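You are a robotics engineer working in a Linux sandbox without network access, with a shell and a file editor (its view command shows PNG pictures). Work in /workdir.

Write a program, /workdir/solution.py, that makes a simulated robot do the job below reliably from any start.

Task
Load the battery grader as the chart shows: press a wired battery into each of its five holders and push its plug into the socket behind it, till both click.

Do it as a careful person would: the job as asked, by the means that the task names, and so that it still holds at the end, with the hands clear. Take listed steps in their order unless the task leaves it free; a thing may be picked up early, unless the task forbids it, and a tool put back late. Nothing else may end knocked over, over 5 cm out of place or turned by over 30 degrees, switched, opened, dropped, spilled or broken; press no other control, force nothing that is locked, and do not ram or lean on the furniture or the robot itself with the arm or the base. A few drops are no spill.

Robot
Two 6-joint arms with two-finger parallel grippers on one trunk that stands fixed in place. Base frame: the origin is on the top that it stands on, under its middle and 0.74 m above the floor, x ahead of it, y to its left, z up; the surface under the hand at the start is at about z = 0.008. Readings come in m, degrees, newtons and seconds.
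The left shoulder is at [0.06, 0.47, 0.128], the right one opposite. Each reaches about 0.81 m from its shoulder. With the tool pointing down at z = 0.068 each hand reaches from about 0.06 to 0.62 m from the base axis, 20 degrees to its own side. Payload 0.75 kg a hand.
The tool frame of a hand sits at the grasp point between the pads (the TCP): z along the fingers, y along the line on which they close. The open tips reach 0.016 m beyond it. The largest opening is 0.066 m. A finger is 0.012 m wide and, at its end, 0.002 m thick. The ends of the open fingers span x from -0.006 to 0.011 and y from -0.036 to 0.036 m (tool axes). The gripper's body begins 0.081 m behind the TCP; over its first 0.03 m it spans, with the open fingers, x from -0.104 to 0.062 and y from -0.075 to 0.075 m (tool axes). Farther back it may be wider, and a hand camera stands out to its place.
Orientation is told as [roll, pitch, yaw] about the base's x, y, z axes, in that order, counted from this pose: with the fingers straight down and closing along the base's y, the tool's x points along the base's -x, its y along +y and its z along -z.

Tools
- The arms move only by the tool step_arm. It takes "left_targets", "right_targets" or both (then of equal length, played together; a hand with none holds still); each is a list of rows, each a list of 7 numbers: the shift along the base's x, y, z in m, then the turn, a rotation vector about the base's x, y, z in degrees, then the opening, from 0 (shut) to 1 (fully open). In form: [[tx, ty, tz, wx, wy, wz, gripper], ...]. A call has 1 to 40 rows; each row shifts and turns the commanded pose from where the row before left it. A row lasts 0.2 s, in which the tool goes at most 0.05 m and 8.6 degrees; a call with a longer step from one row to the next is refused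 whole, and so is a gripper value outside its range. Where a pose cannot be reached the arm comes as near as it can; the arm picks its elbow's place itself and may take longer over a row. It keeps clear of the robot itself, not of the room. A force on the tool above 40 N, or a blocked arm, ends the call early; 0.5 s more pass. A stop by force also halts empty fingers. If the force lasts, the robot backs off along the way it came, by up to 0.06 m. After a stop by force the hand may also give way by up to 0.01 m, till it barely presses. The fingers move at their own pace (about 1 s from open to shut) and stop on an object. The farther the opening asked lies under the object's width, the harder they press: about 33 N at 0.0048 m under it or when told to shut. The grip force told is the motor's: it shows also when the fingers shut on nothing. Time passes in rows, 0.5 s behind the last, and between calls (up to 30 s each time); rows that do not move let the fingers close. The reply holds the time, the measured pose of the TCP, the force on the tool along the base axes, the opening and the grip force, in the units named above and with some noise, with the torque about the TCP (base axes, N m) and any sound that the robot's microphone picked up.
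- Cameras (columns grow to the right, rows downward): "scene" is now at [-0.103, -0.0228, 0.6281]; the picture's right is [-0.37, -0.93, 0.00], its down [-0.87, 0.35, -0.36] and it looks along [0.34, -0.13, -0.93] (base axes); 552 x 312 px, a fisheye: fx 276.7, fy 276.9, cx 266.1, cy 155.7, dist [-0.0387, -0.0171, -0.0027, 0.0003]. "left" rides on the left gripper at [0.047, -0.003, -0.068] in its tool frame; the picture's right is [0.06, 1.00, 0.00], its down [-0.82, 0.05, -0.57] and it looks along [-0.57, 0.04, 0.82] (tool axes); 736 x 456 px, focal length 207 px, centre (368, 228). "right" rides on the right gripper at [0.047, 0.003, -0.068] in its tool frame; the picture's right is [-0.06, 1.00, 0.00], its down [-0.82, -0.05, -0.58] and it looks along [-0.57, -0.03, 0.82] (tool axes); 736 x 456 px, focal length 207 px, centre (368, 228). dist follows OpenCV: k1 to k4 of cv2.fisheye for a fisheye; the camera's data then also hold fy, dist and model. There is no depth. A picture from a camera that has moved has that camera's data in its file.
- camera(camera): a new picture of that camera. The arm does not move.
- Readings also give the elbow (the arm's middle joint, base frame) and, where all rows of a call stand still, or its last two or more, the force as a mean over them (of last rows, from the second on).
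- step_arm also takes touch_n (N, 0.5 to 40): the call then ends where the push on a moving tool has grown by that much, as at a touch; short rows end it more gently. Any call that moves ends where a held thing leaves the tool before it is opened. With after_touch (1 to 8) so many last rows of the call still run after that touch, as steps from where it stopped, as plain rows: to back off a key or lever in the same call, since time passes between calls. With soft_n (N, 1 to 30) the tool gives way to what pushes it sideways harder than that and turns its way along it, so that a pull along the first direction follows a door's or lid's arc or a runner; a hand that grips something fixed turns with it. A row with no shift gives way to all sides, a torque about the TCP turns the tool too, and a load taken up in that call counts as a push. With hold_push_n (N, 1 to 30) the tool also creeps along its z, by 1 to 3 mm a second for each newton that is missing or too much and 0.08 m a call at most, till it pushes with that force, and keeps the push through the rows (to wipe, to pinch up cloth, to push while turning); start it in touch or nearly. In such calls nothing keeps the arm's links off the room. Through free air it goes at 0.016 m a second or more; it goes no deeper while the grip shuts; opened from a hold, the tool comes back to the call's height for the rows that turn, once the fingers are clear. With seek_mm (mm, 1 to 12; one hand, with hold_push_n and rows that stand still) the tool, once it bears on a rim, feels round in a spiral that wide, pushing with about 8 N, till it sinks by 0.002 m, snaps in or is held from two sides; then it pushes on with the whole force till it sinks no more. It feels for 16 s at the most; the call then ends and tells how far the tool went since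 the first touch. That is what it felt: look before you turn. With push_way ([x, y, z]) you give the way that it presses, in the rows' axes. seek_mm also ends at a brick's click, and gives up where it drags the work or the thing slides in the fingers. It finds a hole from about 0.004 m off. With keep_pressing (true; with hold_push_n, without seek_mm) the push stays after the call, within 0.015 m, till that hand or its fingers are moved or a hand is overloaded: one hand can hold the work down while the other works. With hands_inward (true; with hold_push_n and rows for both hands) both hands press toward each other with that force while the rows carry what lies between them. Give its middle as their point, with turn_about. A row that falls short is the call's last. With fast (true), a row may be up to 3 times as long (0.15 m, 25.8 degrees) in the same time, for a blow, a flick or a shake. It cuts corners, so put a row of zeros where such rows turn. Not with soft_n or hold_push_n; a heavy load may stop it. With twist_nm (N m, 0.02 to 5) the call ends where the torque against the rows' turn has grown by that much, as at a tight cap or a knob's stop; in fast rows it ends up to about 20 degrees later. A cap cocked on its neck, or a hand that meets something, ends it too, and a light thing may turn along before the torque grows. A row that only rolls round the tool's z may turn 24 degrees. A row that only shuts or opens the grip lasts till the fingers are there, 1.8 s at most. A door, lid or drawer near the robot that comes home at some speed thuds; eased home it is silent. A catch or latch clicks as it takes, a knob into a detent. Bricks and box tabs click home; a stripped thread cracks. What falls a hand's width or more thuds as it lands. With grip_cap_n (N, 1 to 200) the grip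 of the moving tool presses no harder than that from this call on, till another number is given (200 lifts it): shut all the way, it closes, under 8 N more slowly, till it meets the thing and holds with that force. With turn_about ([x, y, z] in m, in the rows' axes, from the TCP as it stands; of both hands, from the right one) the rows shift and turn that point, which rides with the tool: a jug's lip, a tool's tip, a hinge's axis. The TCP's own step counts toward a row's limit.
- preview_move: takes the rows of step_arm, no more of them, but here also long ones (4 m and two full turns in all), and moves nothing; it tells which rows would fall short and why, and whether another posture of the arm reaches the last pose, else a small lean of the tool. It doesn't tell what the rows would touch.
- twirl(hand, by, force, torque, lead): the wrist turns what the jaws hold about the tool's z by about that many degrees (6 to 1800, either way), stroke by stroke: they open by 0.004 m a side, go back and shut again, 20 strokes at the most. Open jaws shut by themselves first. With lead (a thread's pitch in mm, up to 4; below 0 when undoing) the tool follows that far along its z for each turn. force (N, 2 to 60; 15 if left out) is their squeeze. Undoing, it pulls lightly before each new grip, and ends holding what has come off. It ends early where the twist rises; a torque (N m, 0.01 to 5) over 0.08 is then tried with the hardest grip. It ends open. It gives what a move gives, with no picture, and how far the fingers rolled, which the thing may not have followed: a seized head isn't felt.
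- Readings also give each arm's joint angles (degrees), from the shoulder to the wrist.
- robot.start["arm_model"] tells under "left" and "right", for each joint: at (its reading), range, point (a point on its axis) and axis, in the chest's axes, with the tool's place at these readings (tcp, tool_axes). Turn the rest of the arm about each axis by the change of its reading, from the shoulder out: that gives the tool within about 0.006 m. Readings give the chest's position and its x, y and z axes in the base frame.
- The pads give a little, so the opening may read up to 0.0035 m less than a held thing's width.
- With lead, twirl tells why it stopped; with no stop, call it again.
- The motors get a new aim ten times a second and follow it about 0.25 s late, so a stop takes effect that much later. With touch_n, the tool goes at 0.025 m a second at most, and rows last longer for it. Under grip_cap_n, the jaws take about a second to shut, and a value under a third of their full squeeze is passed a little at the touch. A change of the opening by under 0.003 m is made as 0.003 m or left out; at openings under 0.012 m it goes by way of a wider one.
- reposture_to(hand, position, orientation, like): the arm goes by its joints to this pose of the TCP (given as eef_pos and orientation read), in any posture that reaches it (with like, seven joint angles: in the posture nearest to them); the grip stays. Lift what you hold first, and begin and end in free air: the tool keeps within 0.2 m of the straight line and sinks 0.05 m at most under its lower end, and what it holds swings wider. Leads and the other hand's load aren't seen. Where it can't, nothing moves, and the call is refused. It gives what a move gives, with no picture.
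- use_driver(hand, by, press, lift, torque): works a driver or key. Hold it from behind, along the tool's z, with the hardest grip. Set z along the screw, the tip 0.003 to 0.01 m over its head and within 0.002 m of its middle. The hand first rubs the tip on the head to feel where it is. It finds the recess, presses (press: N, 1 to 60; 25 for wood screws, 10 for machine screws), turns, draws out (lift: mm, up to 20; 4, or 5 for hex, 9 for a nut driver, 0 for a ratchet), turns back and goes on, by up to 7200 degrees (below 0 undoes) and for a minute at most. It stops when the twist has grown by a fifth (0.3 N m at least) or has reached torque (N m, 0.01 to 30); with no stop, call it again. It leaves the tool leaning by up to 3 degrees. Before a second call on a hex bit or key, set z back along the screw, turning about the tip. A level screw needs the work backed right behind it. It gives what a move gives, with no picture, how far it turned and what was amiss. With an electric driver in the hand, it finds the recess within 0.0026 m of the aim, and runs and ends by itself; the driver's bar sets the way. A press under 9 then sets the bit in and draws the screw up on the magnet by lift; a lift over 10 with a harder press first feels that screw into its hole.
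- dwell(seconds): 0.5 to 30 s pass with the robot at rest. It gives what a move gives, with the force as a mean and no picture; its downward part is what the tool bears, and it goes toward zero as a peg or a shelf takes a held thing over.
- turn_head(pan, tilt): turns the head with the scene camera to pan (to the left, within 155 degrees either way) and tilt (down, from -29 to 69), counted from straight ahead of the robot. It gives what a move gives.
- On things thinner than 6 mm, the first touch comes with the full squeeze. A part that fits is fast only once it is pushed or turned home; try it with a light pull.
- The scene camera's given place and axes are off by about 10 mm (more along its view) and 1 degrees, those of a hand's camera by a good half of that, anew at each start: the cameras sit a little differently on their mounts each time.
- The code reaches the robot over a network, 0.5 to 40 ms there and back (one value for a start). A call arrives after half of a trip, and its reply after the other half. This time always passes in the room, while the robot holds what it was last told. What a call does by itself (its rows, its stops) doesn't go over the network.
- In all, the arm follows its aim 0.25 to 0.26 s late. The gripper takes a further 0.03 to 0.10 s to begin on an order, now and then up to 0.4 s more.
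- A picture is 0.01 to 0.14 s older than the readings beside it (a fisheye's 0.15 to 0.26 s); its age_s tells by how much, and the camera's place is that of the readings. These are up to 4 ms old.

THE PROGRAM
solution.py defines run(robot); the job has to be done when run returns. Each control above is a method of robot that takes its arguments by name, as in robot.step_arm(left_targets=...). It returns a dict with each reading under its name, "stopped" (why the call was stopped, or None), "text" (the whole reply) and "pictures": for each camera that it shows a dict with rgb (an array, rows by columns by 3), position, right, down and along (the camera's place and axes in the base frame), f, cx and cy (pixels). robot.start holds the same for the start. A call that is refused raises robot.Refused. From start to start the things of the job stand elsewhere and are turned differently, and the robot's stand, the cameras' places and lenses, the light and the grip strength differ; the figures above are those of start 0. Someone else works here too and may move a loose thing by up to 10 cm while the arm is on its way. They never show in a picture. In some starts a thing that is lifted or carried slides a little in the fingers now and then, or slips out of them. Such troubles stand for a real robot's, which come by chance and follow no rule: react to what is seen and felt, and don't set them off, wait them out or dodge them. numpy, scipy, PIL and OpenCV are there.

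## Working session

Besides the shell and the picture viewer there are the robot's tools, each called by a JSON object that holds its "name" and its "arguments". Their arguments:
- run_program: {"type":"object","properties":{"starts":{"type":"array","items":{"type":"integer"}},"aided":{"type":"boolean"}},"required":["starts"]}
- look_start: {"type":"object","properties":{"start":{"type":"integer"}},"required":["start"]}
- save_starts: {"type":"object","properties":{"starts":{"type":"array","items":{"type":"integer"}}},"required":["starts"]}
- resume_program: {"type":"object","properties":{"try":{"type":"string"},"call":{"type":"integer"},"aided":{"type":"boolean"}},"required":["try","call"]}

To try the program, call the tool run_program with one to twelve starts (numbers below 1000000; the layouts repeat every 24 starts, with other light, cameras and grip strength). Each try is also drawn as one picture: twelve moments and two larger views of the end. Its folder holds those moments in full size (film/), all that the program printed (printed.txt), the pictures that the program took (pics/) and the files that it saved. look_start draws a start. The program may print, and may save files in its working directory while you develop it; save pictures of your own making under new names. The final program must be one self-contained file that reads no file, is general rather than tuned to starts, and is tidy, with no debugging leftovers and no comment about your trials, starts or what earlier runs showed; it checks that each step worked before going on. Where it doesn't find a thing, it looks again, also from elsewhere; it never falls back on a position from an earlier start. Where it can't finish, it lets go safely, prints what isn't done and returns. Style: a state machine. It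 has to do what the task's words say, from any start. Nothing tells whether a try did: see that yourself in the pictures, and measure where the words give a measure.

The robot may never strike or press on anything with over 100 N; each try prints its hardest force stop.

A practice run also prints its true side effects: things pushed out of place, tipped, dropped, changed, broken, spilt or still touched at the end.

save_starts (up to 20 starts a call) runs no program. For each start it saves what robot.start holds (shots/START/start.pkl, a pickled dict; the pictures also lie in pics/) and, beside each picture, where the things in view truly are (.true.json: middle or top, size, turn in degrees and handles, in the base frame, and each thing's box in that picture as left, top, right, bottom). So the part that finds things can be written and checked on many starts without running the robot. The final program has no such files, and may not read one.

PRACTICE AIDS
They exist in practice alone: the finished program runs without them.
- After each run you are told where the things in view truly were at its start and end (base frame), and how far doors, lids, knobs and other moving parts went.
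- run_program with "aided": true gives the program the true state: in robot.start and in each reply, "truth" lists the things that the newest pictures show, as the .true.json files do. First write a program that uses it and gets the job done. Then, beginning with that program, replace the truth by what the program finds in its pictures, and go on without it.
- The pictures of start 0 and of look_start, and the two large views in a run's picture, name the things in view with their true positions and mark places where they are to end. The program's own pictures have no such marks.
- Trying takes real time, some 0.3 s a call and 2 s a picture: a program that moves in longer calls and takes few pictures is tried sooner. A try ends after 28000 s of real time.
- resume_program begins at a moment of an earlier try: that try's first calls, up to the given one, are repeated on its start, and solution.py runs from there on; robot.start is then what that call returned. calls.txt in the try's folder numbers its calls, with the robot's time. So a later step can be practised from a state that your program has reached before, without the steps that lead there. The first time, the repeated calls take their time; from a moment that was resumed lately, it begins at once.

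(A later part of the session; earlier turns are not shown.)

```bash
cd /workdir && cat dev/e6.py dev/e9.py dev/lib.py dev/t3.py dev/p1.py dev/p2.py dev/mont.py
```

```text
def aligned(held):
    x=held[:3,0]*(1,0,1); x=x/np.linalg.norm(x); z=np.cross(x,(0,1,0))
    return pose(np.stack([x,(0,1,0),z],1),held[:3,3]*(1,0,1))
def see_held(h,w,held):
    f=Fit(w,cell_outline,h.mount,held,[1e-4,3*DEG,1.5*DEG,.003,.001,.003],(6,3,2)); print('held',f.count,f.step[:3]/DEG,f.step[3:]/MM,f.pose[:3,3]); return f.pose
def load(h,C,ch,tilt):
    h.opening=0.04
    for z in (0.09,0.035):
        print(h.move(tip_pose((*C[:2,3],z),heading(C) if z<0.05 or abs(heading(C))<1.6 else 0,tilt))); C=see_cell(h,C)
    h.opening=0.034
    G=tip_pose(apply(C,(0.002,0,-0.003)),heading(C),tilt); h.misses=[]
    h.settle(shifted(G,z=0.02),1.5*MM); h.settle(G); print('misses',np.array(h.misses)/MM); show(h)
    h.grip(0); show(h,'gripped')
    held=aligned(inv(h.tool())@C)
    h.move(shifted(G,z=0.05)); w=h.look(); held=see_held(h,w,held)
    y=CHANNEL_Y[ch]; S=flat_pose((0,y,HOLDER_Z+CELL_R),0)
    up=pose(rot((0,-25*DEG,0)),(0,y,0.16))
    print(h.move(shifted(G,z=0.12),flat_pose((*C[:2,3],0.16),heading(C))@pose(rot((0,-25*DEG,0)))@inv(held))); h.look()
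    print(h.move(shifted(up,x=-0.02)@inv(held))); h.look(); h.robot.camera(camera='scene')
    print(h.move(pose(rot((0,-20*DEG,0)),(0.015,y,0.10))@inv(held),pose(rot((0,-10*DEG,0)),(0.01,y,0.06))@inv(held),shifted(S,z=0.025)@inv(held)))
    h.misses=[]
    for i in range(2):
        w=h.look(); print(h.find_grader(w),h.last_fit.count,h.surprise[:3]/DEG,h.surprise[3:]/MM); held=see_held(h,w,held)
        h.settle(shifted(S,z=0.015)@inv(held))
    print('misses',np.array(h.misses)/MM)
    slack=h.slack.copy(); way=h.way.copy(); h.sounds=[]
    for z in (0.008,0.002,-0.004,-0.010,-0.016,-0.022,-0.028,-0.034):
        q=h.joints_for(shifted(S,z=z)@inv(held)); fr,h.way=h.leads([q]); h.send(fr,0.004)
        show(h,'z %g cell %s'%(z,(h.tool()@held)[:3,3])); PRESS.append((q+h.slack[h.way,np.arange(6)],h.joints(),h.value('force'),h.value('moment'),h.chain.forward(h.joints())[1]))
        if h.reply['stopped'] or h.sounds: break
    fr,h.way=h.leads([h.joints()]); h.send(fr); h.grip(0.032); h.move(shifted(h.tool(),z=0.04)); h.look(); h.move(shifted(h.tool(),z=0.1))
PRESS=[]
def run(robot):
    robot=Logged(robot)
    H,v=setup(robot)
    cs=[b for b in cells_in(v,(-0.1,0),(0.28,0.6),2*MM) if b[0][0]<0.2]; print(cs)
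    try:
        for side,sg,chs in (('right',-1,(3,4)),('left',1,(2,1,0))):
            h=H[side]
            for b,ch in zip(sorted([b for b in cs if b[0][1]*sg>0],key=lambda b:abs(b[0][1])),chs):
                yaw=b[1] if abs(wrap(b[1]))<np.pi/2 else wrap(b[1]+np.pi)
                h.move(tip_pose((*b[0],0.16),yaw,20*DEG))
                load(h,flat_pose((*b[0],CELL_R),yaw),ch,20*DEG)
            h.move(tip_pose(apply(h.stand,(0.28,sg*0.47,0.2))))
        robot.camera(camera='scene')
    finally:
        pickle.dump(PRESS,open('press.pkl','wb')); print('calls',robot.n)
        pickle.dump({s:{k:(x if k!='chain' else x.__dict__) for k,x in h.__dict__.items() if k not in('robot','last_fit','reply')} for s,h in H.items()},open('hands.pkl','wb'))
def white_blob(v,near,half=0.03):
    rgb,places=v.plan(near,(half,half),0.006,0.5*MM)
    m=rgb[...,2]>np.median(rgb[...,2])*1.35
    bs=[b for b in blobs(m,places) if 0.012<b[2]<0.04]
    return min(bs,key=lambda b:np.linalg.norm(b[0]-near))
def run(robot):
    robot=Logged(robot); H,v=setup(robot,('right',)); h=H['right']; o=H['left']; views=[]
    def look(hh=None):
        hh=hh or h; w=hh.look(); views.append((w.camera,w.rgb.astype(np.uint8),w.focal,w.centre,hh.tool(),hh.value('width'))); return w
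    p=apply(h.stand,(0.382,-0.368,0.004))
    h.move(tip_pose((*p[:2],0.1),25*DEG)); h.move(tip_pose((*p[:2],0.03),25*DEG)); b=white_blob(look(),p[:2]); print(b); p[:2]=b[0]
    for yaw,tilt in ((25,0),(25,35),(70,35),(115,35),(160,30),(-20,35),(-65,35),(-110,25)):
        d=np.array([np.cos(yaw*DEG),np.sin(yaw*DEG)])
        print(yaw,h.move(tip_pose((*(p[:2]+d*0.0005*tilt),0.012+0.0003*tilt),yaw*DEG,tilt*DEG))); look()
    h.move(shifted(h.tool(),z=0.08))
    p=apply(h.stand,(0.359,-0.251,0.004)); h.opening=0.03
    h.move(tip_pose((*p[:2],0.1),-5*DEG,20*DEG)); h.move(tip_pose((*p[:2],0.03),-5*DEG,20*DEG)); b=white_blob(look(),p[:2],0.016); print(b); p[:2]=b[0]
    G=tip_pose((p[0]-0.004,p[1],0.003),-5*DEG,30*DEG); h.settle(shifted(G,z=0.012),1*MM); look(); h.settle(G,1*MM); look(); h.grip(0); show(h); look()
    o.move(tip_pose((-0.04,-0.02,0.1),-70*DEG,50*DEG)); look(o)
    for x,z in ((0,0.03),(-0.03,0.08),(-0.06,0.14),(-0.08,0.2),(-0.08,0.24)):
        h.move(shifted(G,x=x,y=-0.04*min(1,z/0.1),z=z),pace=0.015); show(h); look(); look(o)
    robot.dwell(seconds=3); look(o)
    for x,z in ((-0.08,0.18),(-0.04,0.14),(0.0,0.09),(0.03,0.04),(0.04,0.003)):
        h.move(shifted(G,x=x,y=-0.04,z=z),pace=0.015)
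    look(o); h.grip(0.03); h.move(shifted(h.tool(),x=-0.08,z=0.12)); look(); look(o)
    pickle.dump(views,open('views.pkl','wb'))
import pickle,sys,time,glob
exec(''.join(open(f).read() for f in sorted(glob.glob('/workdir/src/[a-c]*.py'))))
np.set_printoptions(suppress=True,precision=3,linewidth=190)
def mkview(t):
    v=View.__new__(View); v.camera=t[0]; v.rgb=t[1].astype(np.float32); v.focal=t[2]; v.centre=t[3]; v.fisheye=None
    v.smooth=cv2.GaussianBlur(v.rgb,(0,0),0.7); v.tool=t[4]; v.width=t[5]; return v
def crop(v,c,r,sc,lines=(),gain=1.0):
    c=np.round(c).astype(int); M=np.array([[sc,0,-(c[0]-r)*sc],[0,sc,-(c[1]-r)*sc]],float)
    im=cv2.warpAffine(np.clip(v.rgb*gain,0,255).astype(np.uint8)[...,::-1],M,(int(2*r*sc),int(2*r*sc)),flags=cv2.INTER_CUBIC)
    for a,b,col in lines:
        a,b=[tuple(np.round((M[:,:2]@p+M[:,2])*8).astype(int).tolist()) for p in (a,b)]
        cv2.line(im,a,b,col,1,cv2.LINE_AA,3)
    return np.ascontiguousarray(im[::-1,::-1])
def sheet(ims,cols,out='/tmp/m.png'):
    ims=list(ims)
    while len(ims)%cols: ims.append(np.zeros_like(ims[0]))
    cv2.imwrite(out,np.vstack([np.hstack(ims[i:i+cols]) for i in range(0,len(ims),cols)]))
exec(open('/workdir/dev/lib.py').read())
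import json
def wire(v):
    rgb=v.smooth; r=(rgb[...,0]-rgb[...,1]*0.8-rgb[...,2]*0.2)/(grey(rgb)+20)
    k=cv2.getStructuringElement(cv2.MORPH_ELLIPSE,(7,7))
    return r-cv2.medianBlur(r,5) if 0 else r-ndimage.median_filter(r,7)
def lead_run(v,W,C):
    xs=np.arange(0.040,0.158,0.002); ys=np.arange(-0.05,0.0501,0.001)
    P=np.stack(np.meshgrid(xs,ys,[-0.005],indexing='ij'),-1)[:,:,0]
    px=v.pixels(apply(inv(v.camera)@C,P)).astype(np.float32)
    red=np.clip(cv2.remap(W,px[...,0],px[...,1],cv2.INTER_LINEAR),0,0.06)/0.06
    tot=np.where(np.abs(ys)<0.005,0,-99.)
    for row in red: tot=ndimage.maximum_filter1d(tot,5)+row
    return tot.max()/len(xs),ys[tot.argmax()]
ims=[]
for s in range(24):
    st=pickle.load(open(f'shots/{s}/start.pkl','rb')); v=View(st['pictures']['scene']); v.camera=v.told
    row=find_holder_row(v,(0.28,0),(0.3,0.4)); v.camera=righted(v.camera,row); W=wire(v)
    T=[t for t in json.load(open(f'shots/{s}/pics/000_scene.true.json'))['things'] if t['name']=='wired battery']
    rgb,places=v.plan((-0.1,0),(0.28,0.62),CELL_R,2*MM)
    out=[]
    for b in blobs(blueness(rgb)>0.55,places):
        if not 0.04<b[2]<0.1: continue
        t=min(T,key=lambda t:np.linalg.norm(np.array(t['centre'][:2])-row[0]-b[0])); d=np.linalg.norm(np.array(t['centre'][:2])-row[0]-b[0])
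        if d>0.04: out.append('extra'+str(b[0])); continue
        yaw=b[1] if abs(wrap(b[1]-(t['yaw']+90)*DEG))<np.pi/2 else b[1]+np.pi
        a=[lead_run(v,W,flat_pose((*b[0],CELL_R),yaw+k)) for k in (0,np.pi)]
        out.append('%4d: %.2f/%.2f (%3d)'%(t['yaw']+90,a[0][0],a[1][0],a[0][1]/MM))
    print(s,len(T),' | '.join(out))
    if s in (1,2,9,13,14,20,22,21): ims.append(np.clip(W/0.12*255,0,255).astype(np.uint8))
sheet(ims,3)
exec(open('/workdir/dev/lib.py').read())
from scipy.optimize import minimize
V=[mkview(t) for t in pickle.load(open('runs/016_start1/views.pkl','rb'))]
def box_edges(x0,x1,w,h,eye):
    lo=np.array([x0,-w/2,-h/2]); hi=np.array([x1,w/2,h/2]); out=[]
    for a in range(3):
        b,c=[k for k in range(3) if k!=a]
        for sb in (0,1):
            for sc in (0,1):
                p=lo.copy(); p[b]=(lo,hi)[sb][b]; p[c]=(lo,hi)[sc][c]; q=p.copy(); q[a]=hi[a]
                if (eye[b]-p[b])*(2*sb-1)>0 or (eye[c]-p[c])*(2*sc-1)>0: out.append((p,q))
    return out
def hidden(P,eye,x0,x1,w,h):
    lo=np.array([x0,-w/2,-h/2])+1e-5; hi=np.array([x1,w/2,h/2])-1e-5; d=eye-P
    t0=(lo-P)/d; t1=(hi-P)/d
    return np.maximum(np.minimum(t0,t1).max(1),0)<np.maximum(t0,t1).min(1)
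def segs(v,P,dim):
    L,W,H,l,w,hh=dim; eye=apply(inv(P),v.camera[:3,3]); out=[]
    for own,other in (((0,L,W,H),(L,L+l,w,hh)),((L,L+l,w,hh),(0,L,W,H))):
        for p,q in box_edges(*own,eye):
            pts=p+np.linspace(0.1,0.9,9)[:,None]*(q-p); ok=~hidden(pts,eye,*other)
            out.append((pts[ok],q-p))
    return out
def score(v,P,dim):
    S=inv(v.camera)@P; tot=0
    for pts,d in segs(v,P,dim):
        if not len(pts): continue
        a=v.pixels(apply(S,pts)); t=unit(v.pixels(apply(S,pts+0.01*d))-a); n=t[:,::-1]*(1,-1)
        f=lambda x: ndimage.map_coordinates(v.b,x[:,::-1].T,order=3,prefilter=False)
        tot+=np.sqrt(np.abs((f(a+0.5*n)-f(a-0.5*n))).mean()+1)*len(pts)
    return tot
idx=[1,2,3,4,5,6,7,8]; dim=np.array([16,12,8,7,8,5])*MM; poses={}
for i in idx:
    v=V[i]; v.b=ndimage.spline_filter(v.smooth[...,2])
    rgb,places=v.plan((0.055,-0.335),(0.04,0.04),0.006,0.5*MM); m=rgb[...,2]>np.median(rgb[...,2])*1.35
    b=max(blobs(m,places),key=lambda b:b[2]*b[3]); best=None
    for yaw in (15,25,35):
        P0=flat_pose((*b[0],0.004),yaw*DEG)@pose(None,(-0.011,0,0))
        mk=lambda x:nudged(P0,np.r_[x[0]*DEG,x[1]*DEG,x[2]*3*DEG,x[3:6]*MM])
        r=minimize(lambda x:-score(v,mk(x),dim)+x[0]**2+x[1]**2,np.zeros(6),method='Powell',options=dict(xtol=0.02,ftol=1e-3))
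        if best is None or r.fun<best[0]: best=r.fun,mk(r.x)
    poses[i]=best[1]; print(i,best[0],best[1][:3,3],rotvec(best[1])/DEG)
ims=[]
for i in idx:
    v=V[i]; P=poses[i]; S=inv(v.camera)@P; c=v.pixels(apply(S,(0.011,0,0)))
    lines=[(*v.pixels(apply(S,pts[[0,-1]])),(0,255,0)) for pts,d in segs(v,P,dim) if len(pts)]
    ims.append(crop(v,c,38,5,lines))
sheet(ims,4); pickle.dump(poses,open('/tmp/poses.pkl','wb'))
exec(open('/workdir/dev/lib.py').read())
from scipy.optimize import minimize
V=[mkview(t) for t in pickle.load(open('runs/016_start1/views.pkl','rb'))]
def box_edges(x0,x1,w,h,eye):
    lo=np.array([x0,-w/2,-h/2]); hi=np.array([x1,w/2,h/2]); out=[]
    for a in range(3):
        b,c=[k for k in range(3) if k!=a]
        for sb in (0,1):
            for sc in (0,1):
                p=lo.copy(); p[b]=(lo,hi)[sb][b]; p[c]=(lo,hi)[sc][c]; q=p.copy(); q[a]=hi[a]
                if (eye[b]-p[b])*(2*sb-1)>0 or (eye[c]-p[c])*(2*sc-1)>0: out.append((p,q))
    return out
def hidden(P,eye,x0,x1,w,h):
    lo=np.array([x0,-w/2,-h/2])+1e-5; hi=np.array([x1,w/2,h/2])-1e-5; d=eye-P
    t0=(lo-P)/d; t1=(hi-P)/d
    return np.maximum(np.minimum(t0,t1).max(1),0)<np.maximum(t0,t1).min(1)
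def segs(v,P,dim):
    L,W,H,l,w,hh=dim; eye=apply(inv(P),v.camera[:3,3]); out=[]
    for own,other in (((0,L,W,H),(L,L+l,w,hh)),((L,L+l,w,hh),(0,L,W,H))):
        for p,q in box_edges(*own,eye):
            pts=p+np.linspace(0.1,0.9,9)[:,None]*(q-p); ok=~hidden(pts,eye,*other)
            out.append((pts[ok],q-p))
    return out
def score(v,P,dim):
    S=inv(v.camera)@P; tot=0
    for pts,d in segs(v,P,dim):
        if not len(pts): continue
        a=v.pixels(apply(S,pts)); t=unit(v.pixels(apply(S,pts+0.01*d))-a); n=t[:,::-1]*(1,-1)
        f=lambda x: ndimage.map_coordinates(v.b,x[:,::-1].T,order=3,prefilter=False)
        tot+=np.sqrt(np.abs((f(a+0.5*n)-f(a-0.5*n))).mean()+1)*len(pts)
    return tot
idx=[1,2,3,4,5,6,7,8]; dim=np.array([16,12,8,7,8,5])*MM; poses={}
poses=pickle.load(open('/tmp/poses.pkl','rb'))
for i in idx: V[i].b=ndimage.spline_filter(V[i].smooth[...,2])
yaws={i:(24.5 if i<6 else 35.5)*DEG for i in idx}
poses={i:flat_pose(poses[i][:3,3],yaws[i]) for i in idx}
dim=np.array([16.3,12,8,7.3,8.8,5.2])*MM
for it in range(5):
    for i in idx:
        P0=poses[i]; mk=lambda x:nudged(P0,np.r_[0,0,x[0]*DEG,x[1:4]*MM])
        r=minimize(lambda x:-score(V[i],mk(x),dim),np.zeros(4),method='Nelder-Mead',options=dict(xatol=0.01,fatol=0.01,initial_simplex=np.vstack([np.zeros(4),0.5*np.eye(4)]))); poses[i]=mk(r.x)
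    r=minimize(lambda x:-sum(score(V[i],poses[i],dim+x*MM*(1,0,1,1,1,1)) for i in idx),np.zeros(6),method='Nelder-Mead',options=dict(xatol=0.01,fatol=0.01,initial_simplex=np.vstack([np.zeros(6),0.3*np.eye(6)])))
    dim=dim+r.x*MM*(1,0,1,1,1,1); print(dim/MM,r.fun)
for i in idx: print(poses[i][:3,3]/MM,heading(poses[i])/DEG)
ims=[]
for i in (1,4,5,8):
    v=V[i]; P=poses[i]; S=inv(v.camera)@P; c=v.pixels(apply(S,(0.018,0,0)))
    lines=[(*v.pixels(apply(S,pts[[0,-1]])),(0,255,0)) for pts,d in segs(v,P,dim) if len(pts)]
    ims.append(crop(v,c,24,8,lines,1.2))
for i in (1,4,5,8):
    v=V[i]; P=poses[i]; S=inv(v.camera)@P; c=v.pixels(apply(S,(0.018,0,0))); ims.append(crop(v,c,24,8,(),1.2))
sheet(ims,4)
import cv2,sys,numpy as np
# usage: mont.py out cols scale files...   (hand pictures are turned upright)
out=sys.argv[1]; cols=int(sys.argv[2]); sc=float(sys.argv[3]); ims=[]
for f in sys.argv[4:]:
    crop=None
    if '@' in f: f,c=f.split('@'); crop=[int(x) for x in c.split(',')]
    im=cv2.imread(f)
    if crop: im=im[crop[1]:crop[3],crop[0]:crop[2]]
    if 'left' in f or 'right' in f: im=cv2.rotate(im,cv2.ROTATE_180)
    im=cv2.resize(im,None,fx=sc,fy=sc,interpolation=cv2.INTER_CUBIC if sc>1 else cv2.INTER_AREA)
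    cv2.putText(im,f.split('/')[-1][:-4],(5,15),0,0.5,(0,255,255),1); ims.append(im)
H=max(i.shape[0] for i in ims);W=max(i.shape[1] for i in ims)
ims=[cv2.copyMakeBorder(i,0,H-i.shape[0],0,W-i.shape[1],0) for i in ims]
while len(ims)%cols: ims.append(np.zeros_like(ims[0]))
cv2.imwrite(out,np.vstack([np.hstack(ims[i:i+cols]) for i in range(0,len(ims),cols)]))
```

```bash
cd /workdir && ls runs/015_start1 runs/016_start1 runs/016_start1/pics | head -120; cat shots/1/pics/000_scene.true.json | head -c 3000
```

```text
runs/015_start1:
calls.txt
film
film.png
pics
printed.txt
solution.py

runs/016_start1:
calls.txt
film
film.png
pics
printed.txt
solution.py
views.pkl

runs/016_start1/pics:
000_left.json
000_left.png
000_right.json
000_right.png
000_scene.json
000_scene.png
005_right.json
005_right.png
008_right.json
008_right.png
010_right.json
010_right.png
012_right.json
012_right.png
017_scene.json
017_scene.png
020_right.json
020_right.png
022_right.json
022_right.png
025_right.json
025_right.png
027_right.json
027_right.png
029_right.json
029_right.png
032_right.json
032_right.png
035_right.json
035_right.png
037_right.json
037_right.png
039_right.json
039_right.png
045_right.json
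045_right.png
047_right.json
047_right.png
051_right.json
051_right.png
054_right.json
054_right.png
056_left.json
056_left.png
059_right.json
059_right.png
060_left.json
060_left.png
062_right.json
062_right.png
063_left.json
063_left.png
065_right.json
065_right.png
066_left.json
066_left.png
069_right.json
069_right.png
070_left.json
070_left.png
072_right.json
072_right.png
073_left.json
073_left.png
076_left.json
076_left.png
083_left.json
083_left.png
087_right.json
087_right.png
088_left.json
088_left.png
{"time_s": 0.0, "things": [{"name": "red battery lead", "centre": [0.389, 0.429, 0.003], "corners": [[0.321, 0.426, 0.009], [0.456, 0.417, 0.004], [0.456, 0.417, 0.004], [0.321, 0.426, 0.009]], "top_z": 0.009}, {"name": "wired battery", "centre": [0.289, 0.429, 0.009], "size": [0.018, 0.065, 0.018], "yaw": -94.0, "tilt": 0, "foot_top_z": [0.0, 0.018], "box": [148, 70, 163, 91]}, {"name": "white lead plug", "centre": [0.468, 0.416, 0.004], "size": [0.012, 0.008, 0.024], "yaw": -94.0, "tilt": 90, "foot_top_z": [0.0, 0.008]}, {"name": "red battery lead", "centre": [0.316, 0.286, 0.003], "corners": [[0.252, 0.308, 0.009], [0.385, 0.281, 0.004], [0.385, 0.281, 0.004], [0.252, 0.308, 0.009]], "top_z": 0.009}, {"name": "wired battery", "centre": [0.22, 0.314, 0.009], "size": [0.018, 0.065, 0.018], "yaw": -101.0, "tilt": 0, "foot_top_z": [0.0, 0.018], "box": [173, 94, 190, 117]}, {"name": "white lead plug", "centre": [0.396, 0.279, 0.004], "size": [0.012, 0.008, 0.024], "yaw": -101.0, "tilt": 90, "foot_top_z": [0.0, 0.008]}, {"name": "red battery lead", "centre": [0.411, 0.225, 0.003], "corners": [[0.345, 0.213, 0.009], [0.345, 0.213, 0.009], [0.479, 0.222, 0.004], [0.479, 0.222, 0.004]], "top_z": 0.009}, {"name": "wired battery", "centre": [0.312, 0.21, 0.009], "size":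 [0.018, 0.065, 0.018], "yaw": -86.0, "tilt": 0, "foot_top_z": [0.0, 0.018], "box": [221, 72, 233, 94]}, {"name": "white lead plug", "centre": [0.491, 0.223, 0.004], "size": [0.012, 0.008, 0.024], "yaw": -86.0, "tilt": 90, "foot_top_z": [0.0, 0.008]}, {"name": "red battery lead", "centre": [0.284, -0.231, 0.008], "corners": [[0.241, -0.201, 0.019], [0.347, -0.25, 0.004], [0.347, -0.25, 0.004], [0.24, -0.197, 0.014]], "top_z": 0.02}, {"name": "wired battery", "centre": [0.274, -0.221, 0.009], "size": [0.018, 0.065, 0.018], "yaw": 53.0, "tilt": 0, "foot_top_z": [0.0, 0.018], "box": [370, 118, 389, 136]}, {"name": "white lead plug", "centre": [0.359, -0.251, 0.004], "size": [0.012, 0.008, 0.024], "yaw": -95.0, "tilt": 90, "foot_top_z": [0.0, 0.008]}, {"name": "red battery lead", "centre": [0.306, -0.394, 0.003], "corners": [[0.249, -0.43, 0.009], [0.249, -0.43, 0.009], [0.371, -0.373, 0.004], [0.371, -0.373, 0.004]], "top_z": 0.009}, {"name": "wired battery", "centre": [0.22, -0.444, 0.009], "size": [0.018, 0.065, 0.018], "yaw": -65.0, "tilt": 0, "foot_top_z": [0.0, 0.018], "box": [438, 150, 451, 173]}, {"name": "white lead plug", "centre": [0.382, -0.368, 0.004], "size": [0.012, 0.008, 0.024], "yaw": -65.0, "tilt": 90, "foot_top_z": [0.0, 0.008]}, {"name": "loading chart", "centre": [0.656, -0.015, 0.133], "size": [0.42, 0.183, 0.265], "yaw": -89.0, "tilt": 0, "foot_top_z": [0.0, 0.265], "box": [254, -58, 400, 54]}]}
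```

View /workdir/start0/pics/000_scene.png

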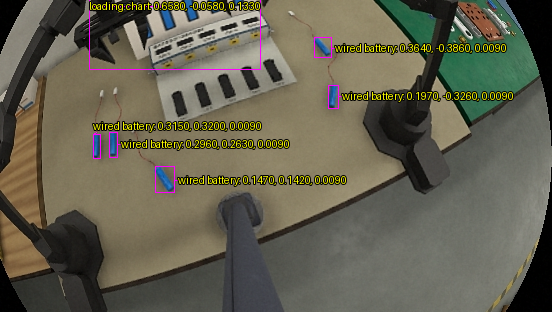

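```bash
cd /workdir && for r in 012 013 014 015; do echo $r; ls runs/${r}_start1 | tr '\n' ' '; wc -l runs/${r}_start1/calls.txt; done; ls runs/008_start3 runs/009_start21 runs/007_start0; tail -30 runs/015_start1/printed.txt | cut -c1-250
```

```text
012
calls.txt film film.png pics printed.txt solution.py 126 runs/012_start1/calls.txt
013
calls.txt film film.png pics printed.txt solution.py 43 runs/013_start1/calls.txt
014
calls.txt film film.png pics printed.txt solution.py 36 runs/014_start1/calls.txt
015
calls.txt film film.png pics printed.txt solution.py 104 runs/015_start1/calls.txt
runs/007_start0:
calls.txt
film
film.png
moves.pkl
pics
printed.txt
solution.py

runs/008_start3:
calls.txt
film
film.png
pics
printed.txt
solution.py

runs/009_start21:
calls.txt
film
film.png
pics
printed.txt
solution.py
left [ 1.76  1.30  1.30  1.30  0.76  0.87  1.63] [-0.52 -0.24 -0.22]
left [ 1.45  1.05  1.61  0.51  0.71  1.77  1.22] [ 0.06  0.10 -0.20]
    [-0.76  1.37 -0.32  0.59 -1.26 -0.74] [ 0.20  0.33  0.39  0.09  0.12  0.29]
left [ 0.61  0.83  0.75  1.48  2.29  0.63  0.71] [-0.40 -0.16 -0.24]
left [ 4.84  2.60  0.56  0.82  0.82  0.61  0.37] [-0.02  0.14 -0.21]
    [-0.08 -0.41 -0.80  0.35  0.08 -0.12] [ 0.23  0.36  0.29  0.09  0.11  0.08]
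left [ 7.90  0.43  0.48  1.41  0.54  0.73  0.73] [-0.05 -0.20 -0.00]
left [ 4.89  2.35  1.97  2.17  2.17  0.91  0.44] [ 0.25 -0.11  0.04]
    [-0.13 -0.44 -0.97  0.24  0.57  0.22] [ 0.25  0.65  0.40  0.08  0.14  0.16]
right [ 0.80  1.01  1.08  1.08  0.74  0.85  0.85] [ 0.48 -0.49 -0.25]
right [ 3.16  1.01  1.76  3.50  1.07  2.51  0.70] [-0.75  0.47  0.00]
    [ 0.06  2.36 -0.49 -0.59 -1.19  0.79] [ 0.18  0.31  0.20  0.15  0.10  0.25]
right [ 1.43  3.24  3.13  2.28  1.01  0.34  0.40] [ 0.06 -0.07 -0.14]
right [ 2.53  0.28  0.63  0.46  0.31  0.31  0.86] [-0.29  0.16  0.14]
    [-0.12  0.54 -1.63  0.30  0.84 -0.41] [ 0.33  0.31  0.28  0.11  0.10  0.28]
right [ 1.59  2.20  0.86  0.13  1.56  0.96  0.83] [ 0.67 -0.13  0.73]
right [ 2.74  4.53  4.20  0.92  1.65  1.20  0.79] [-0.60  0.40  0.12]
    [-0.14  0.05 -1.58  0.14  0.81  0.07] [ 0.27  0.61  0.39  0.11  0.10  0.20]
```

View /workdir/runs/015_start1/film.png

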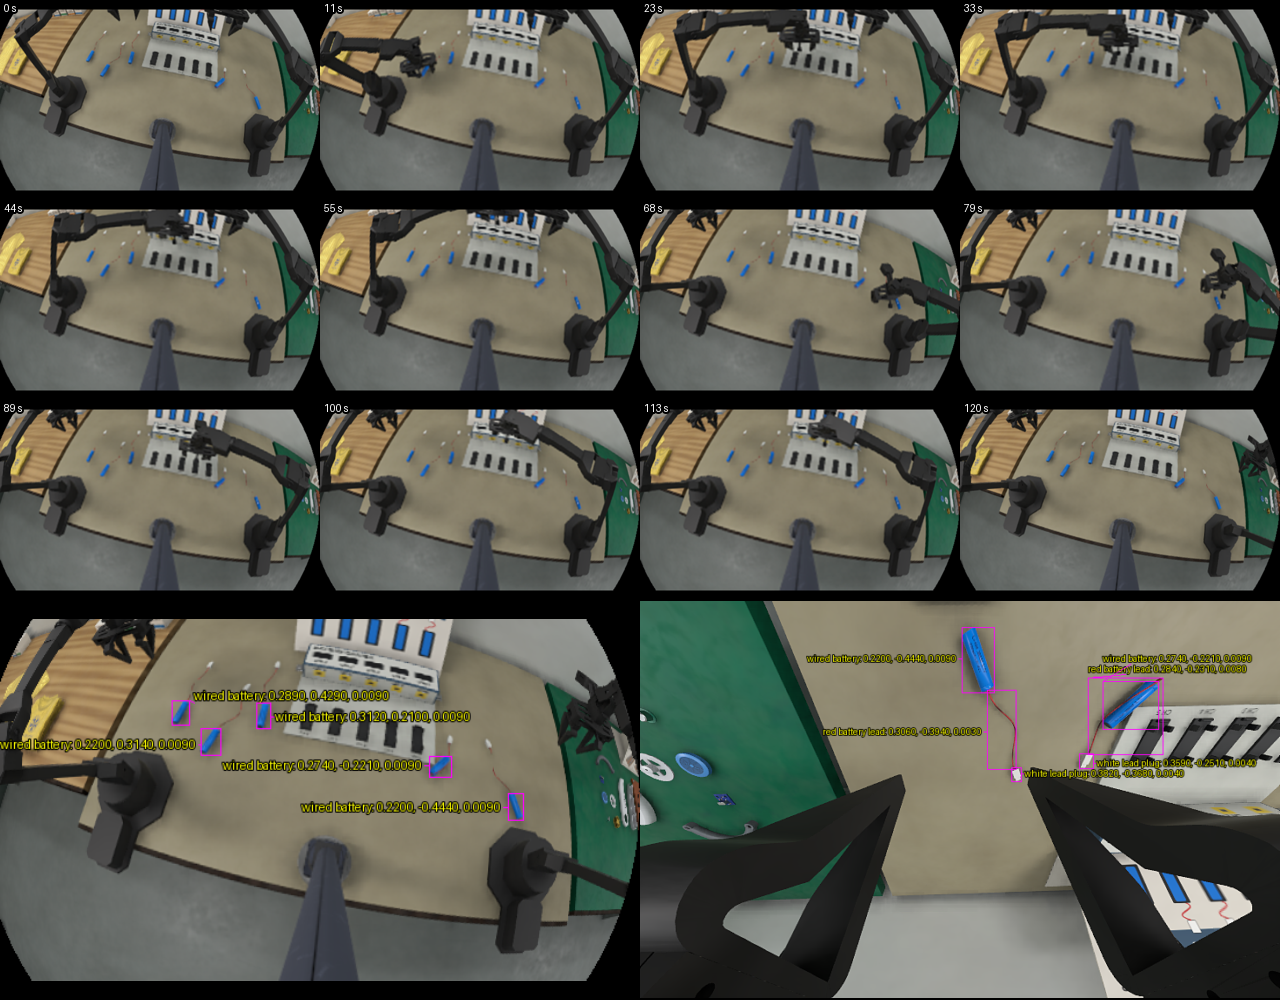

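View /workdir/runs/012_start1/film.png

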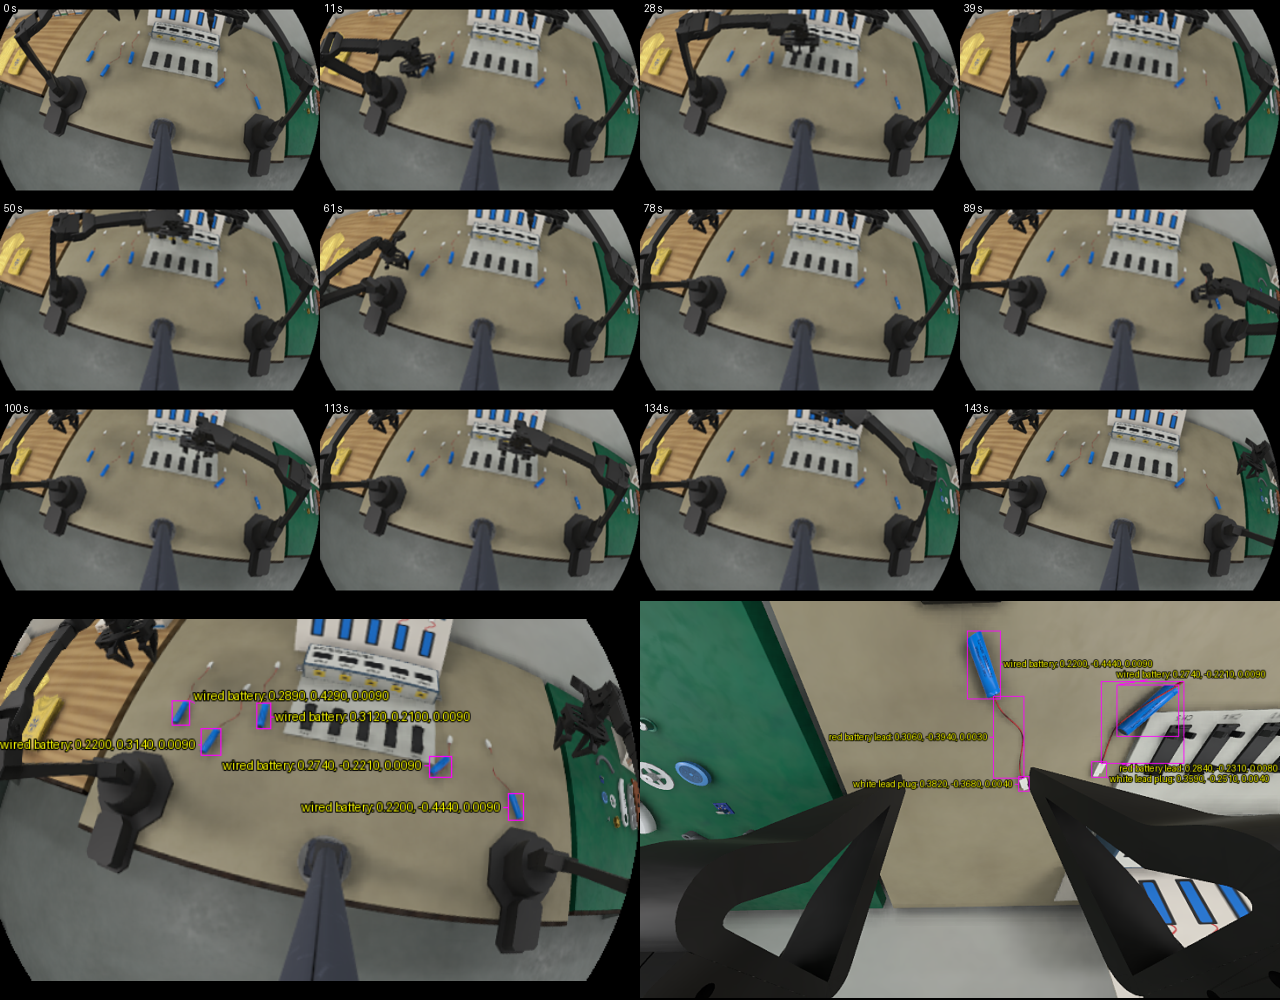

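```bash
cd /workdir && ls runs/012_start1/pics | grep png | tr '\n' ' '; echo; cut -c1-260 runs/012_start1/printed.txt | tail -60
```

```text
000_left.png 000_right.png 000_scene.png 
left [ 1.23  2.19  1.99  0.72  0.74  0.95  1.04] [ 0.13  0.16  0.31]
left [ 0.75  1.31  0.50  0.50  0.89  1.29  1.15] [ 0.13 -0.05  0.11]
    [-0.85  1.50 -0.47  0.79 -1.04 -0.85] [ 0.08  0.24  0.36  0.06  0.08  0.26]
left [ 0.51  1.57  1.56  0.61  0.28  0.28  1.60] [-0.40  0.10 -0.22]
left [ 3.91  2.23  2.36  1.71  1.33  1.68  0.69] [ 0.07 -0.20  0.03]
    [-0.03 -0.20 -0.74  0.36  0.22 -0.15] [ 0.15  0.48  0.26  0.09  0.05  0.17]
left [ 6.39  2.39  1.15  1.53  2.91  2.22  2.22] [ 0.53  0.04 -0.29]
left [ 1.09  1.85  0.80  2.49  2.24  0.79  0.58] [ 0.11 -0.13 -0.16]
    [-0.01 -0.39 -0.88  0.36  0.50 -0.01] [ 0.31  0.50  0.19  0.05  0.05  0.12]
left [ 2.98  0.88  0.74  0.61  0.42  2.18  0.95] [ 0.07  0.07  0.01]
left [ 0.93  1.67  0.54  1.49  0.67  0.21  0.52] [ 0.15 -0.17 -0.36]
    [ 1.04  1.84  0.01 -1.14 -1.68  1.91] [ 0.12  0.27  0.34  0.06  0.05  0.05]
right [ 1.19  0.71  3.87  1.93  1.52  0.47  0.40] [ 0.06  0.09 -0.27]
right [ 2.44  1.02  1.07  0.77  0.96  0.24  0.34] [ 0.00 -0.06 -0.02]
    [ 0.30  2.20 -0.80 -0.69 -0.96  0.99] [ 0.18  0.25  0.34  0.10  0.07  0.16]
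right [ 1.88  1.42  1.06  1.23  1.20  1.03  1.05] [ 0.08 -0.06 -0.18]
right [ 1.00  0.53  0.77  2.61  2.15  1.65  0.34] [ 0.02 -0.17  0.11]
    [-0.08  0.41 -1.33  0.25  0.60 -0.20] [ 0.34  0.44  0.26  0.08  0.08  0.11]
right [ 2.60  0.88  1.58  0.33  1.30  0.65  0.71] [ 0.01 -0.02 -0.07]
right [ 0.98  1.37  1.19  0.85  2.35  2.67  1.56] [ 0.11  0.10  0.00]
    [-0.17  0.13 -1.67  0.31  0.68 -0.28] [ 0.36  0.63  0.28  0.06  0.05  0.10]
right [] [ 0.04 -0.86 -0.86]
right [] [ 0.04 -0.90 -0.87]
    [ 0.49  2.46  0.18 -0.56 -2.33  1.31] [ 0.38  0.66  0.27  0.08  0.06  0.18]
```

View /workdir/runs/011_start1/film.png

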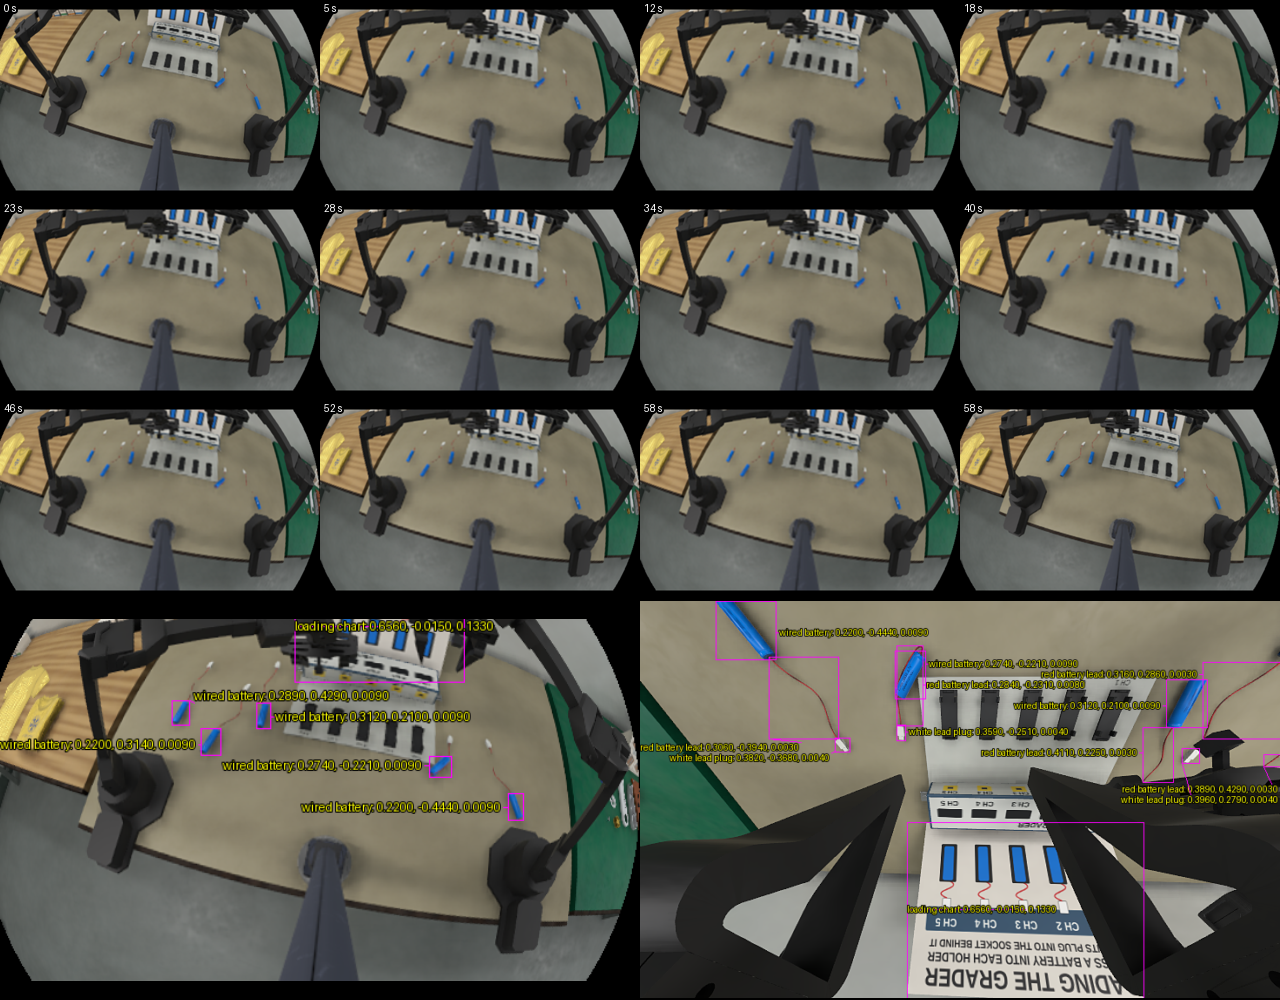

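```bash
cd /workdir && ls runs/011_start1/pics | grep png | tr '\n' ' '; echo; cut -c1-260 runs/011_start1/printed.txt | tail -70
```

```text
000_left.png 000_right.png 000_scene.png 
zero moved [ 2.10 -0.20 -1.70] [ 0.07 -0.70 -0.05] lag [-0.52 -1.61 -3.10] [-0.07  0.40  0.47] jlag [ 0.05  0.54 -0.37  0.35  0.13  0.37] 2.3
zero moved [ 0.00  0.00 -0.10] [ 0.00  0.00  0.00] lag [-0.52 -1.61 -3.00] [-0.07  0.40  0.47] jlag [ 0.05  0.53 -0.38  0.35  0.13  0.37] 3.0
zero moved [ 0.00  0.00  0.00] [ 0.00  0.00  0.00] lag [-0.52 -1.61 -3.00] [-0.07  0.40  0.47] jlag [ 0.05  0.53 -0.38  0.35  0.13  0.37] 3.8
zero moved [ 0.00  0.00  0.00] [ 0.00  0.00  0.00] lag [-0.52 -1.61 -3.00] [-0.07  0.40  0.47] jlag [ 0.05  0.53 -0.38  0.35  0.13  0.37] 4.5
zero moved [ 0.00  0.00  0.00] [ 0.00  0.00  0.00] lag [-0.52 -1.61 -3.00] [-0.07  0.40  0.47] jlag [ 0.05  0.53 -0.38  0.35  0.13  0.37] 5.2
zero moved [ 0.00  0.00  0.00] [ 0.00  0.00  0.00] lag [-0.52 -1.61 -3.00] [-0.07  0.40  0.47] jlag [ 0.05  0.53 -0.38  0.35  0.13  0.37] 5.9
zero moved [ 0.00  0.00  0.00] [ 0.00  0.00  0.00] lag [-0.52 -1.61 -3.00] [-0.07  0.40  0.47] jlag [ 0.05  0.53 -0.38  0.35  0.13  0.37] 6.7
zero moved [ 0.00  0.00  0.00] [ 0.00  0.00  0.00] lag [-0.52 -1.61 -3.00] [-0.07  0.40  0.47] jlag [ 0.05  0.53 -0.38  0.35  0.13  0.37] 7.4
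zero10 moved [ 0.00  0.00  0.00] [ 0.00  0.00  0.00] lag [-0.52 -1.61 -3.00] [-0.07  0.40  0.47] jlag [ 0.05  0.53 -0.38  0.35  0.13  0.37] 9.9
zero10 moved [ 0.00  0.00 -0.10] [ 0.00  0.00  0.00] lag [-0.52 -1.61 -2.90] [-0.07  0.40  0.47] jlag [ 0.05  0.52 -0.38  0.35  0.14  0.37] 12.4
zero10 moved [ 0.00  0.00  0.00] [ 0.00  0.00  0.00] lag [-0.52 -1.61 -2.90] [-0.07  0.40  0.47] jlag [ 0.05  0.52 -0.38  0.35  0.14  0.37] 15.0
tiny moved [ 0.00  0.00  0.00] [ 0.00  0.00  0.00] lag [-0.51 -1.61 -2.90] [-0.07  0.40  0.47] jlag [ 0.05  0.52 -0.38  0.35  0.14  0.36] 15.7
tiny moved [ 0.00  0.00  0.00] [ 0.00  0.00  0.00] lag [-0.52 -1.61 -2.90] [-0.07  0.40  0.47] jlag [ 0.05  0.52 -0.38  0.35  0.14  0.37] 16.4
tiny moved [ 0.00  0.00  0.00] [ 0.00  0.00  0.00] lag [-0.51 -1.61 -2.90] [-0.07  0.40  0.47] jlag [ 0.05  0.52 -0.38  0.35  0.14  0.36] 17.2
tiny moved [ 0.00  0.00  0.00] [ 0.00  0.00  0.00] lag [-0.52 -1.61 -2.90] [-0.07  0.40  0.47] jlag [ 0.05  0.52 -0.38  0.35  0.14  0.37] 17.9
tiny moved [ 0.00  0.00  0.00] [ 0.00  0.00  0.00] lag [-0.51 -1.61 -2.90] [-0.07  0.40  0.47] jlag [ 0.05  0.52 -0.38  0.35  0.14  0.36] 18.6
tiny moved [ 0.00  0.00  0.00] [ 0.00  0.00  0.00] lag [-0.52 -1.61 -2.90] [-0.07  0.40  0.47] jlag [ 0.05  0.52 -0.38  0.35  0.14  0.37] 19.4
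up moved [-1.50  2.80  4.50] [ 1.34  0.77  0.31] lag [ 0.98 -4.41 12.60] [-1.40 -0.38  0.16] jlag [ 0.04 -0.64 -1.37  0.55  0.55 -0.28] 20.1
back moved [-18.80  -3.50   4.10] [-0.45 -0.19 -0.34] lag [-0.22 -0.91  8.50] [-0.96 -0.19  0.50] jlag [ 0.00 -0.74 -0.49  0.35  0.45  0.23] 20.8
fw moved [ 5.60  1.20  3.50] [-0.18 -0.19  0.01] lag [ 4.18 -2.11  5.00] [-0.78  0.01  0.49] jlag [-0.45  0.19 -1.32  0.59  0.34 -0.36] 21.6
1mm moved [ 0.50 -0.40  0.80] [-0.09 -0.10  0.05] lag [ 4.68 -1.71  4.20] [-0.69  0.11  0.44] jlag [-0.53  0.29 -1.33  0.61  0.35 -0.44] 22.3
1mm moved [ 1.20  0.50  0.60] [ 0.00  0.00  0.00] lag [ 4.48 -2.21  3.60] [-0.69  0.11  0.44] jlag [-0.49  0.38 -1.36  0.63  0.30 -0.44] 23.0
1mm moved [ 1.20 -0.60  1.30] [-0.18 -0.10 -0.10] lag [ 4.28 -1.61  2.30] [-0.51  0.20  0.53] jlag [-0.49  0.46 -1.26  0.60  0.35 -0.36] 23.7
1mm moved [ 1.20  1.00  0.00] [-0.00 -0.00  0.10] lag [ 4.08 -2.61  2.30] [-0.51  0.20  0.43] jlag [-0.41  0.57 -1.42  0.62  0.36 -0.40] 24.5
1mm moved [ 0.10 -0.20  0.40] [ 0.00  0.00  0.00] lag [ 4.98 -2.41  1.90] [-0.51  0.20  0.43] jlag [-0.52  0.66 -1.49  0.63  0.33 -0.46] 25.2
1mm moved [ 1.40 -0.20  0.80] [-0.09  0.00  0.05] lag [ 4.58 -2.21  1.10] [-0.42  0.20  0.38] jlag [-0.47  0.69 -1.39  0.58  0.32 -0.46] 25.9
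1mm moved [ 1.40 -0.20 -0.20] [ 0.00  0.00  0.00] lag [ 4.18 -2.01  1.30] [-0.42  0.20  0.38] jlag [-0.45  0.60 -1.29  0.58  0.31 -0.42] 26.6
1mm moved [ 0.30 -0.40 -0.80] [ 0.00  0.00  0.00] lag [ 4.88 -1.61  2.10] [-0.42  0.20  0.38] jlag [-0.55  0.55 -1.35  0.62  0.34 -0.56] 27.4
1mm moved [ 1.20  0.10  0.10] [ 0.00  0.00  0.00] lag [ 4.68 -1.71  2.00] [-0.42  0.20  0.38] jlag [-0.50  0.56 -1.35  0.57  0.36 -0.49] 28.1
1mm moved [ 1.50 -0.10  0.00] [ 0.00  0.00  0.00] lag [ 4.18 -1.61  2.00] [-0.42  0.20  0.38] jlag [-0.46  0.52 -1.29  0.59  0.38 -0.44] 28.8
1mm moved [ 1.20  0.20  0.20] [ 0.00  0.00  0.00] lag [ 3.98 -1.81  1.80] [-0.42  0.20  0.38] jlag [-0.42  0.54 -1.28  0.56  0.37 -0.43] 29.6
1mm moved [ 1.10 -0.20  0.00] [ 0.00  0.00  0.00] lag [ 3.88 -1.61  1.80] [-0.42  0.20  0.38] jlag [-0.42  0.51 -1.24  0.56  0.37 -0.39] 30.3
1mm moved [ 0.90 -0.30  0.40] [-0.00 -0.00 -0.10] lag [ 3.98 -1.31  1.40] [-0.42  0.20  0.48] jlag [-0.44  0.52 -1.17  0.52  0.35 -0.30] 31.0
1mm moved [ 0.80  0.00 -0.90] [ 0.00  0.00  0.10] lag [ 4.18 -1.31  2.30] [-0.42  0.20  0.38] jlag [-0.46  0.42 -1.19  0.52  0.34 -0.39] 31.8
1mm+2 moved [ 0.00  0.00  0.10] [ 0.00  0.00  0.00] lag [ 5.18 -1.31  2.20] [-0.42  0.20  0.38] jlag [-0.56  0.53 -1.34  0.56  0.34 -0.52] 32.9
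1mm+2 moved [ 1.80 -0.10  0.40] [-0.00 -0.00 -0.10] lag [ 4.38 -1.21  1.80] [-0.42  0.20  0.48] jlag [-0.49  0.50 -1.22  0.54  0.35 -0.39] 34.0
1mm+2 moved [ 0.50  0.70 -0.20] [ 0.00  0.00  0.00] lag [ 4.88 -1.91  2.00] [-0.42  0.20  0.48] jlag [-0.50  0.61 -1.42  0.56  0.37 -0.43] 35.1
1mm+2 moved [ 1.00 -0.40  0.40] [ 0.00  0.00  0.00] lag [ 4.88 -1.51  1.60] [-0.42  0.20  0.48] jlag [-0.51  0.61 -1.35  0.52  0.36 -0.37] 36.3
1mm+2 moved [ 1.80  0.20 -0.60] [ 0.00  0.10  0.10] lag [ 4.08 -1.71  2.20] [-0.42  0.10  0.38] jlag [-0.41  0.50 -1.28  0.51  0.38 -0.40] 37.4
1mm+2 moved [ 0.90  0.00  0.10] [ 0.00  0.00  0.00] lag [ 4.18 -1.71  2.10] [-0.42  0.10  0.38] jlag [-0.42  0.51 -1.28  0.51  0.36 -0.36] 38.5
1mm+2 moved [ 1.00 -0.20  0.10] [ 0.00  0.00  0.00] lag [ 4.18 -1.51  2.00] [-0.42  0.10  0.38] jlag [-0.42  0.50 -1.24  0.48  0.36 -0.37] 39.7
1mm+2 moved [ 1.80  0.30 -0.20] [ 0.00  0.00  0.00] lag [ 3.38 -1.81  2.20] [-0.42  0.10  0.38] jlag [-0.33  0.45 -1.21  0.49  0.40 -0.30] 40.8
1mm+2 moved [ 0.90 -0.10  0.00] [ 0.00  0.00  0.00] lag [ 3.48 -1.71  2.20] [-0.42  0.10  0.38] jlag [-0.33  0.47 -1.23  0.47  0.43 -0.32] 41.9
1mm+2 moved [ 0.00  0.00  0.00] [ 0.00  0.00  0.00] lag [ 4.48 -1.71  2.20] [-0.42  0.10  0.38] jlag [-0.44  0.57 -1.40  0.51  0.44 -0.45] 43.0
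5x.2 moved [ 1.20  0.10 -0.30] [ 0.00  0.00  0.00] lag [ 4.28 -1.81  2.50] [-0.42  0.10  0.38] jlag [-0.42  0.54 -1.41  0.53  0.46 -0.47] 44.6
5x.2 moved [ 1.00 -1.00  0.50] [-0.09 -0.10 -0.05] lag [ 4.28 -0.81  2.00] [-0.33  0.20  0.43] jlag [-0.46  0.49 -1.24  0.48  0.47 -0.37] 46.1
5x.2 moved [ 0.50  0.10 -0.10] [ 0.00  0.00  0.00] lag [ 4.78 -0.91  2.10] [-0.33  0.20  0.43] jlag [-0.51  0.53 -1.33  0.52  0.47 -0.48] 47.6
5x.2 moved [ 1.40  1.40 -0.10] [ 0.09  0.10  0.05] lag [ 4.38 -2.31  2.20] [-0.42  0.10  0.38] jlag [-0.38  0.64 -1.51  0.49  0.47 -0.34] 49.2
5x.2 moved [ 1.10 -0.40 -0.40] [-0.00 -0.00 -0.10] lag [ 4.28 -1.91  2.60] [-0.42  0.10  0.48] jlag [-0.39  0.56 -1.46  0.48  0.51 -0.32] 50.7
5x.2 moved [ 0.40 -0.70  0.20] [ 0.00  0.00  0.00] lag [ 4.88 -1.21  2.40] [-0.42  0.10  0.48] jlag [-0.49  0.56 -1.43  0.49  0.50 -0.38] 52.2
5x.2 moved [ 0.40  0.80 -0.10] [ 0.00  0.00  0.00] lag [ 5.48 -2.01  2.50] [-0.42  0.10  0.48] jlag [-0.50  0.70 -1.66  0.53  0.51 -0.48] 53.8
5x.2 moved [ 1.40  0.00 -0.20] [ 0.00  0.00  0.10] lag [ 5.08 -2.01  2.70] [-0.42  0.10  0.38] jlag [-0.47  0.65 -1.62  0.54  0.52 -0.48] 55.3
5x.2 moved [ 0.80 -0.70 -0.10] [-0.00 -0.00 -0.10] lag [ 5.28 -1.31  2.80] [-0.42  0.10  0.48] jlag [-0.52  0.60 -1.55  0.51  0.55 -0.46] 56.8
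5x.2 moved [ 1.70  0.40 -0.10] [ 0.00  0.00  0.10] lag [ 4.58 -1.71  2.90] [-0.42  0.10  0.38] jlag [-0.44  0.57 -1.54  0.55  0.57 -0.50] 58.3
```

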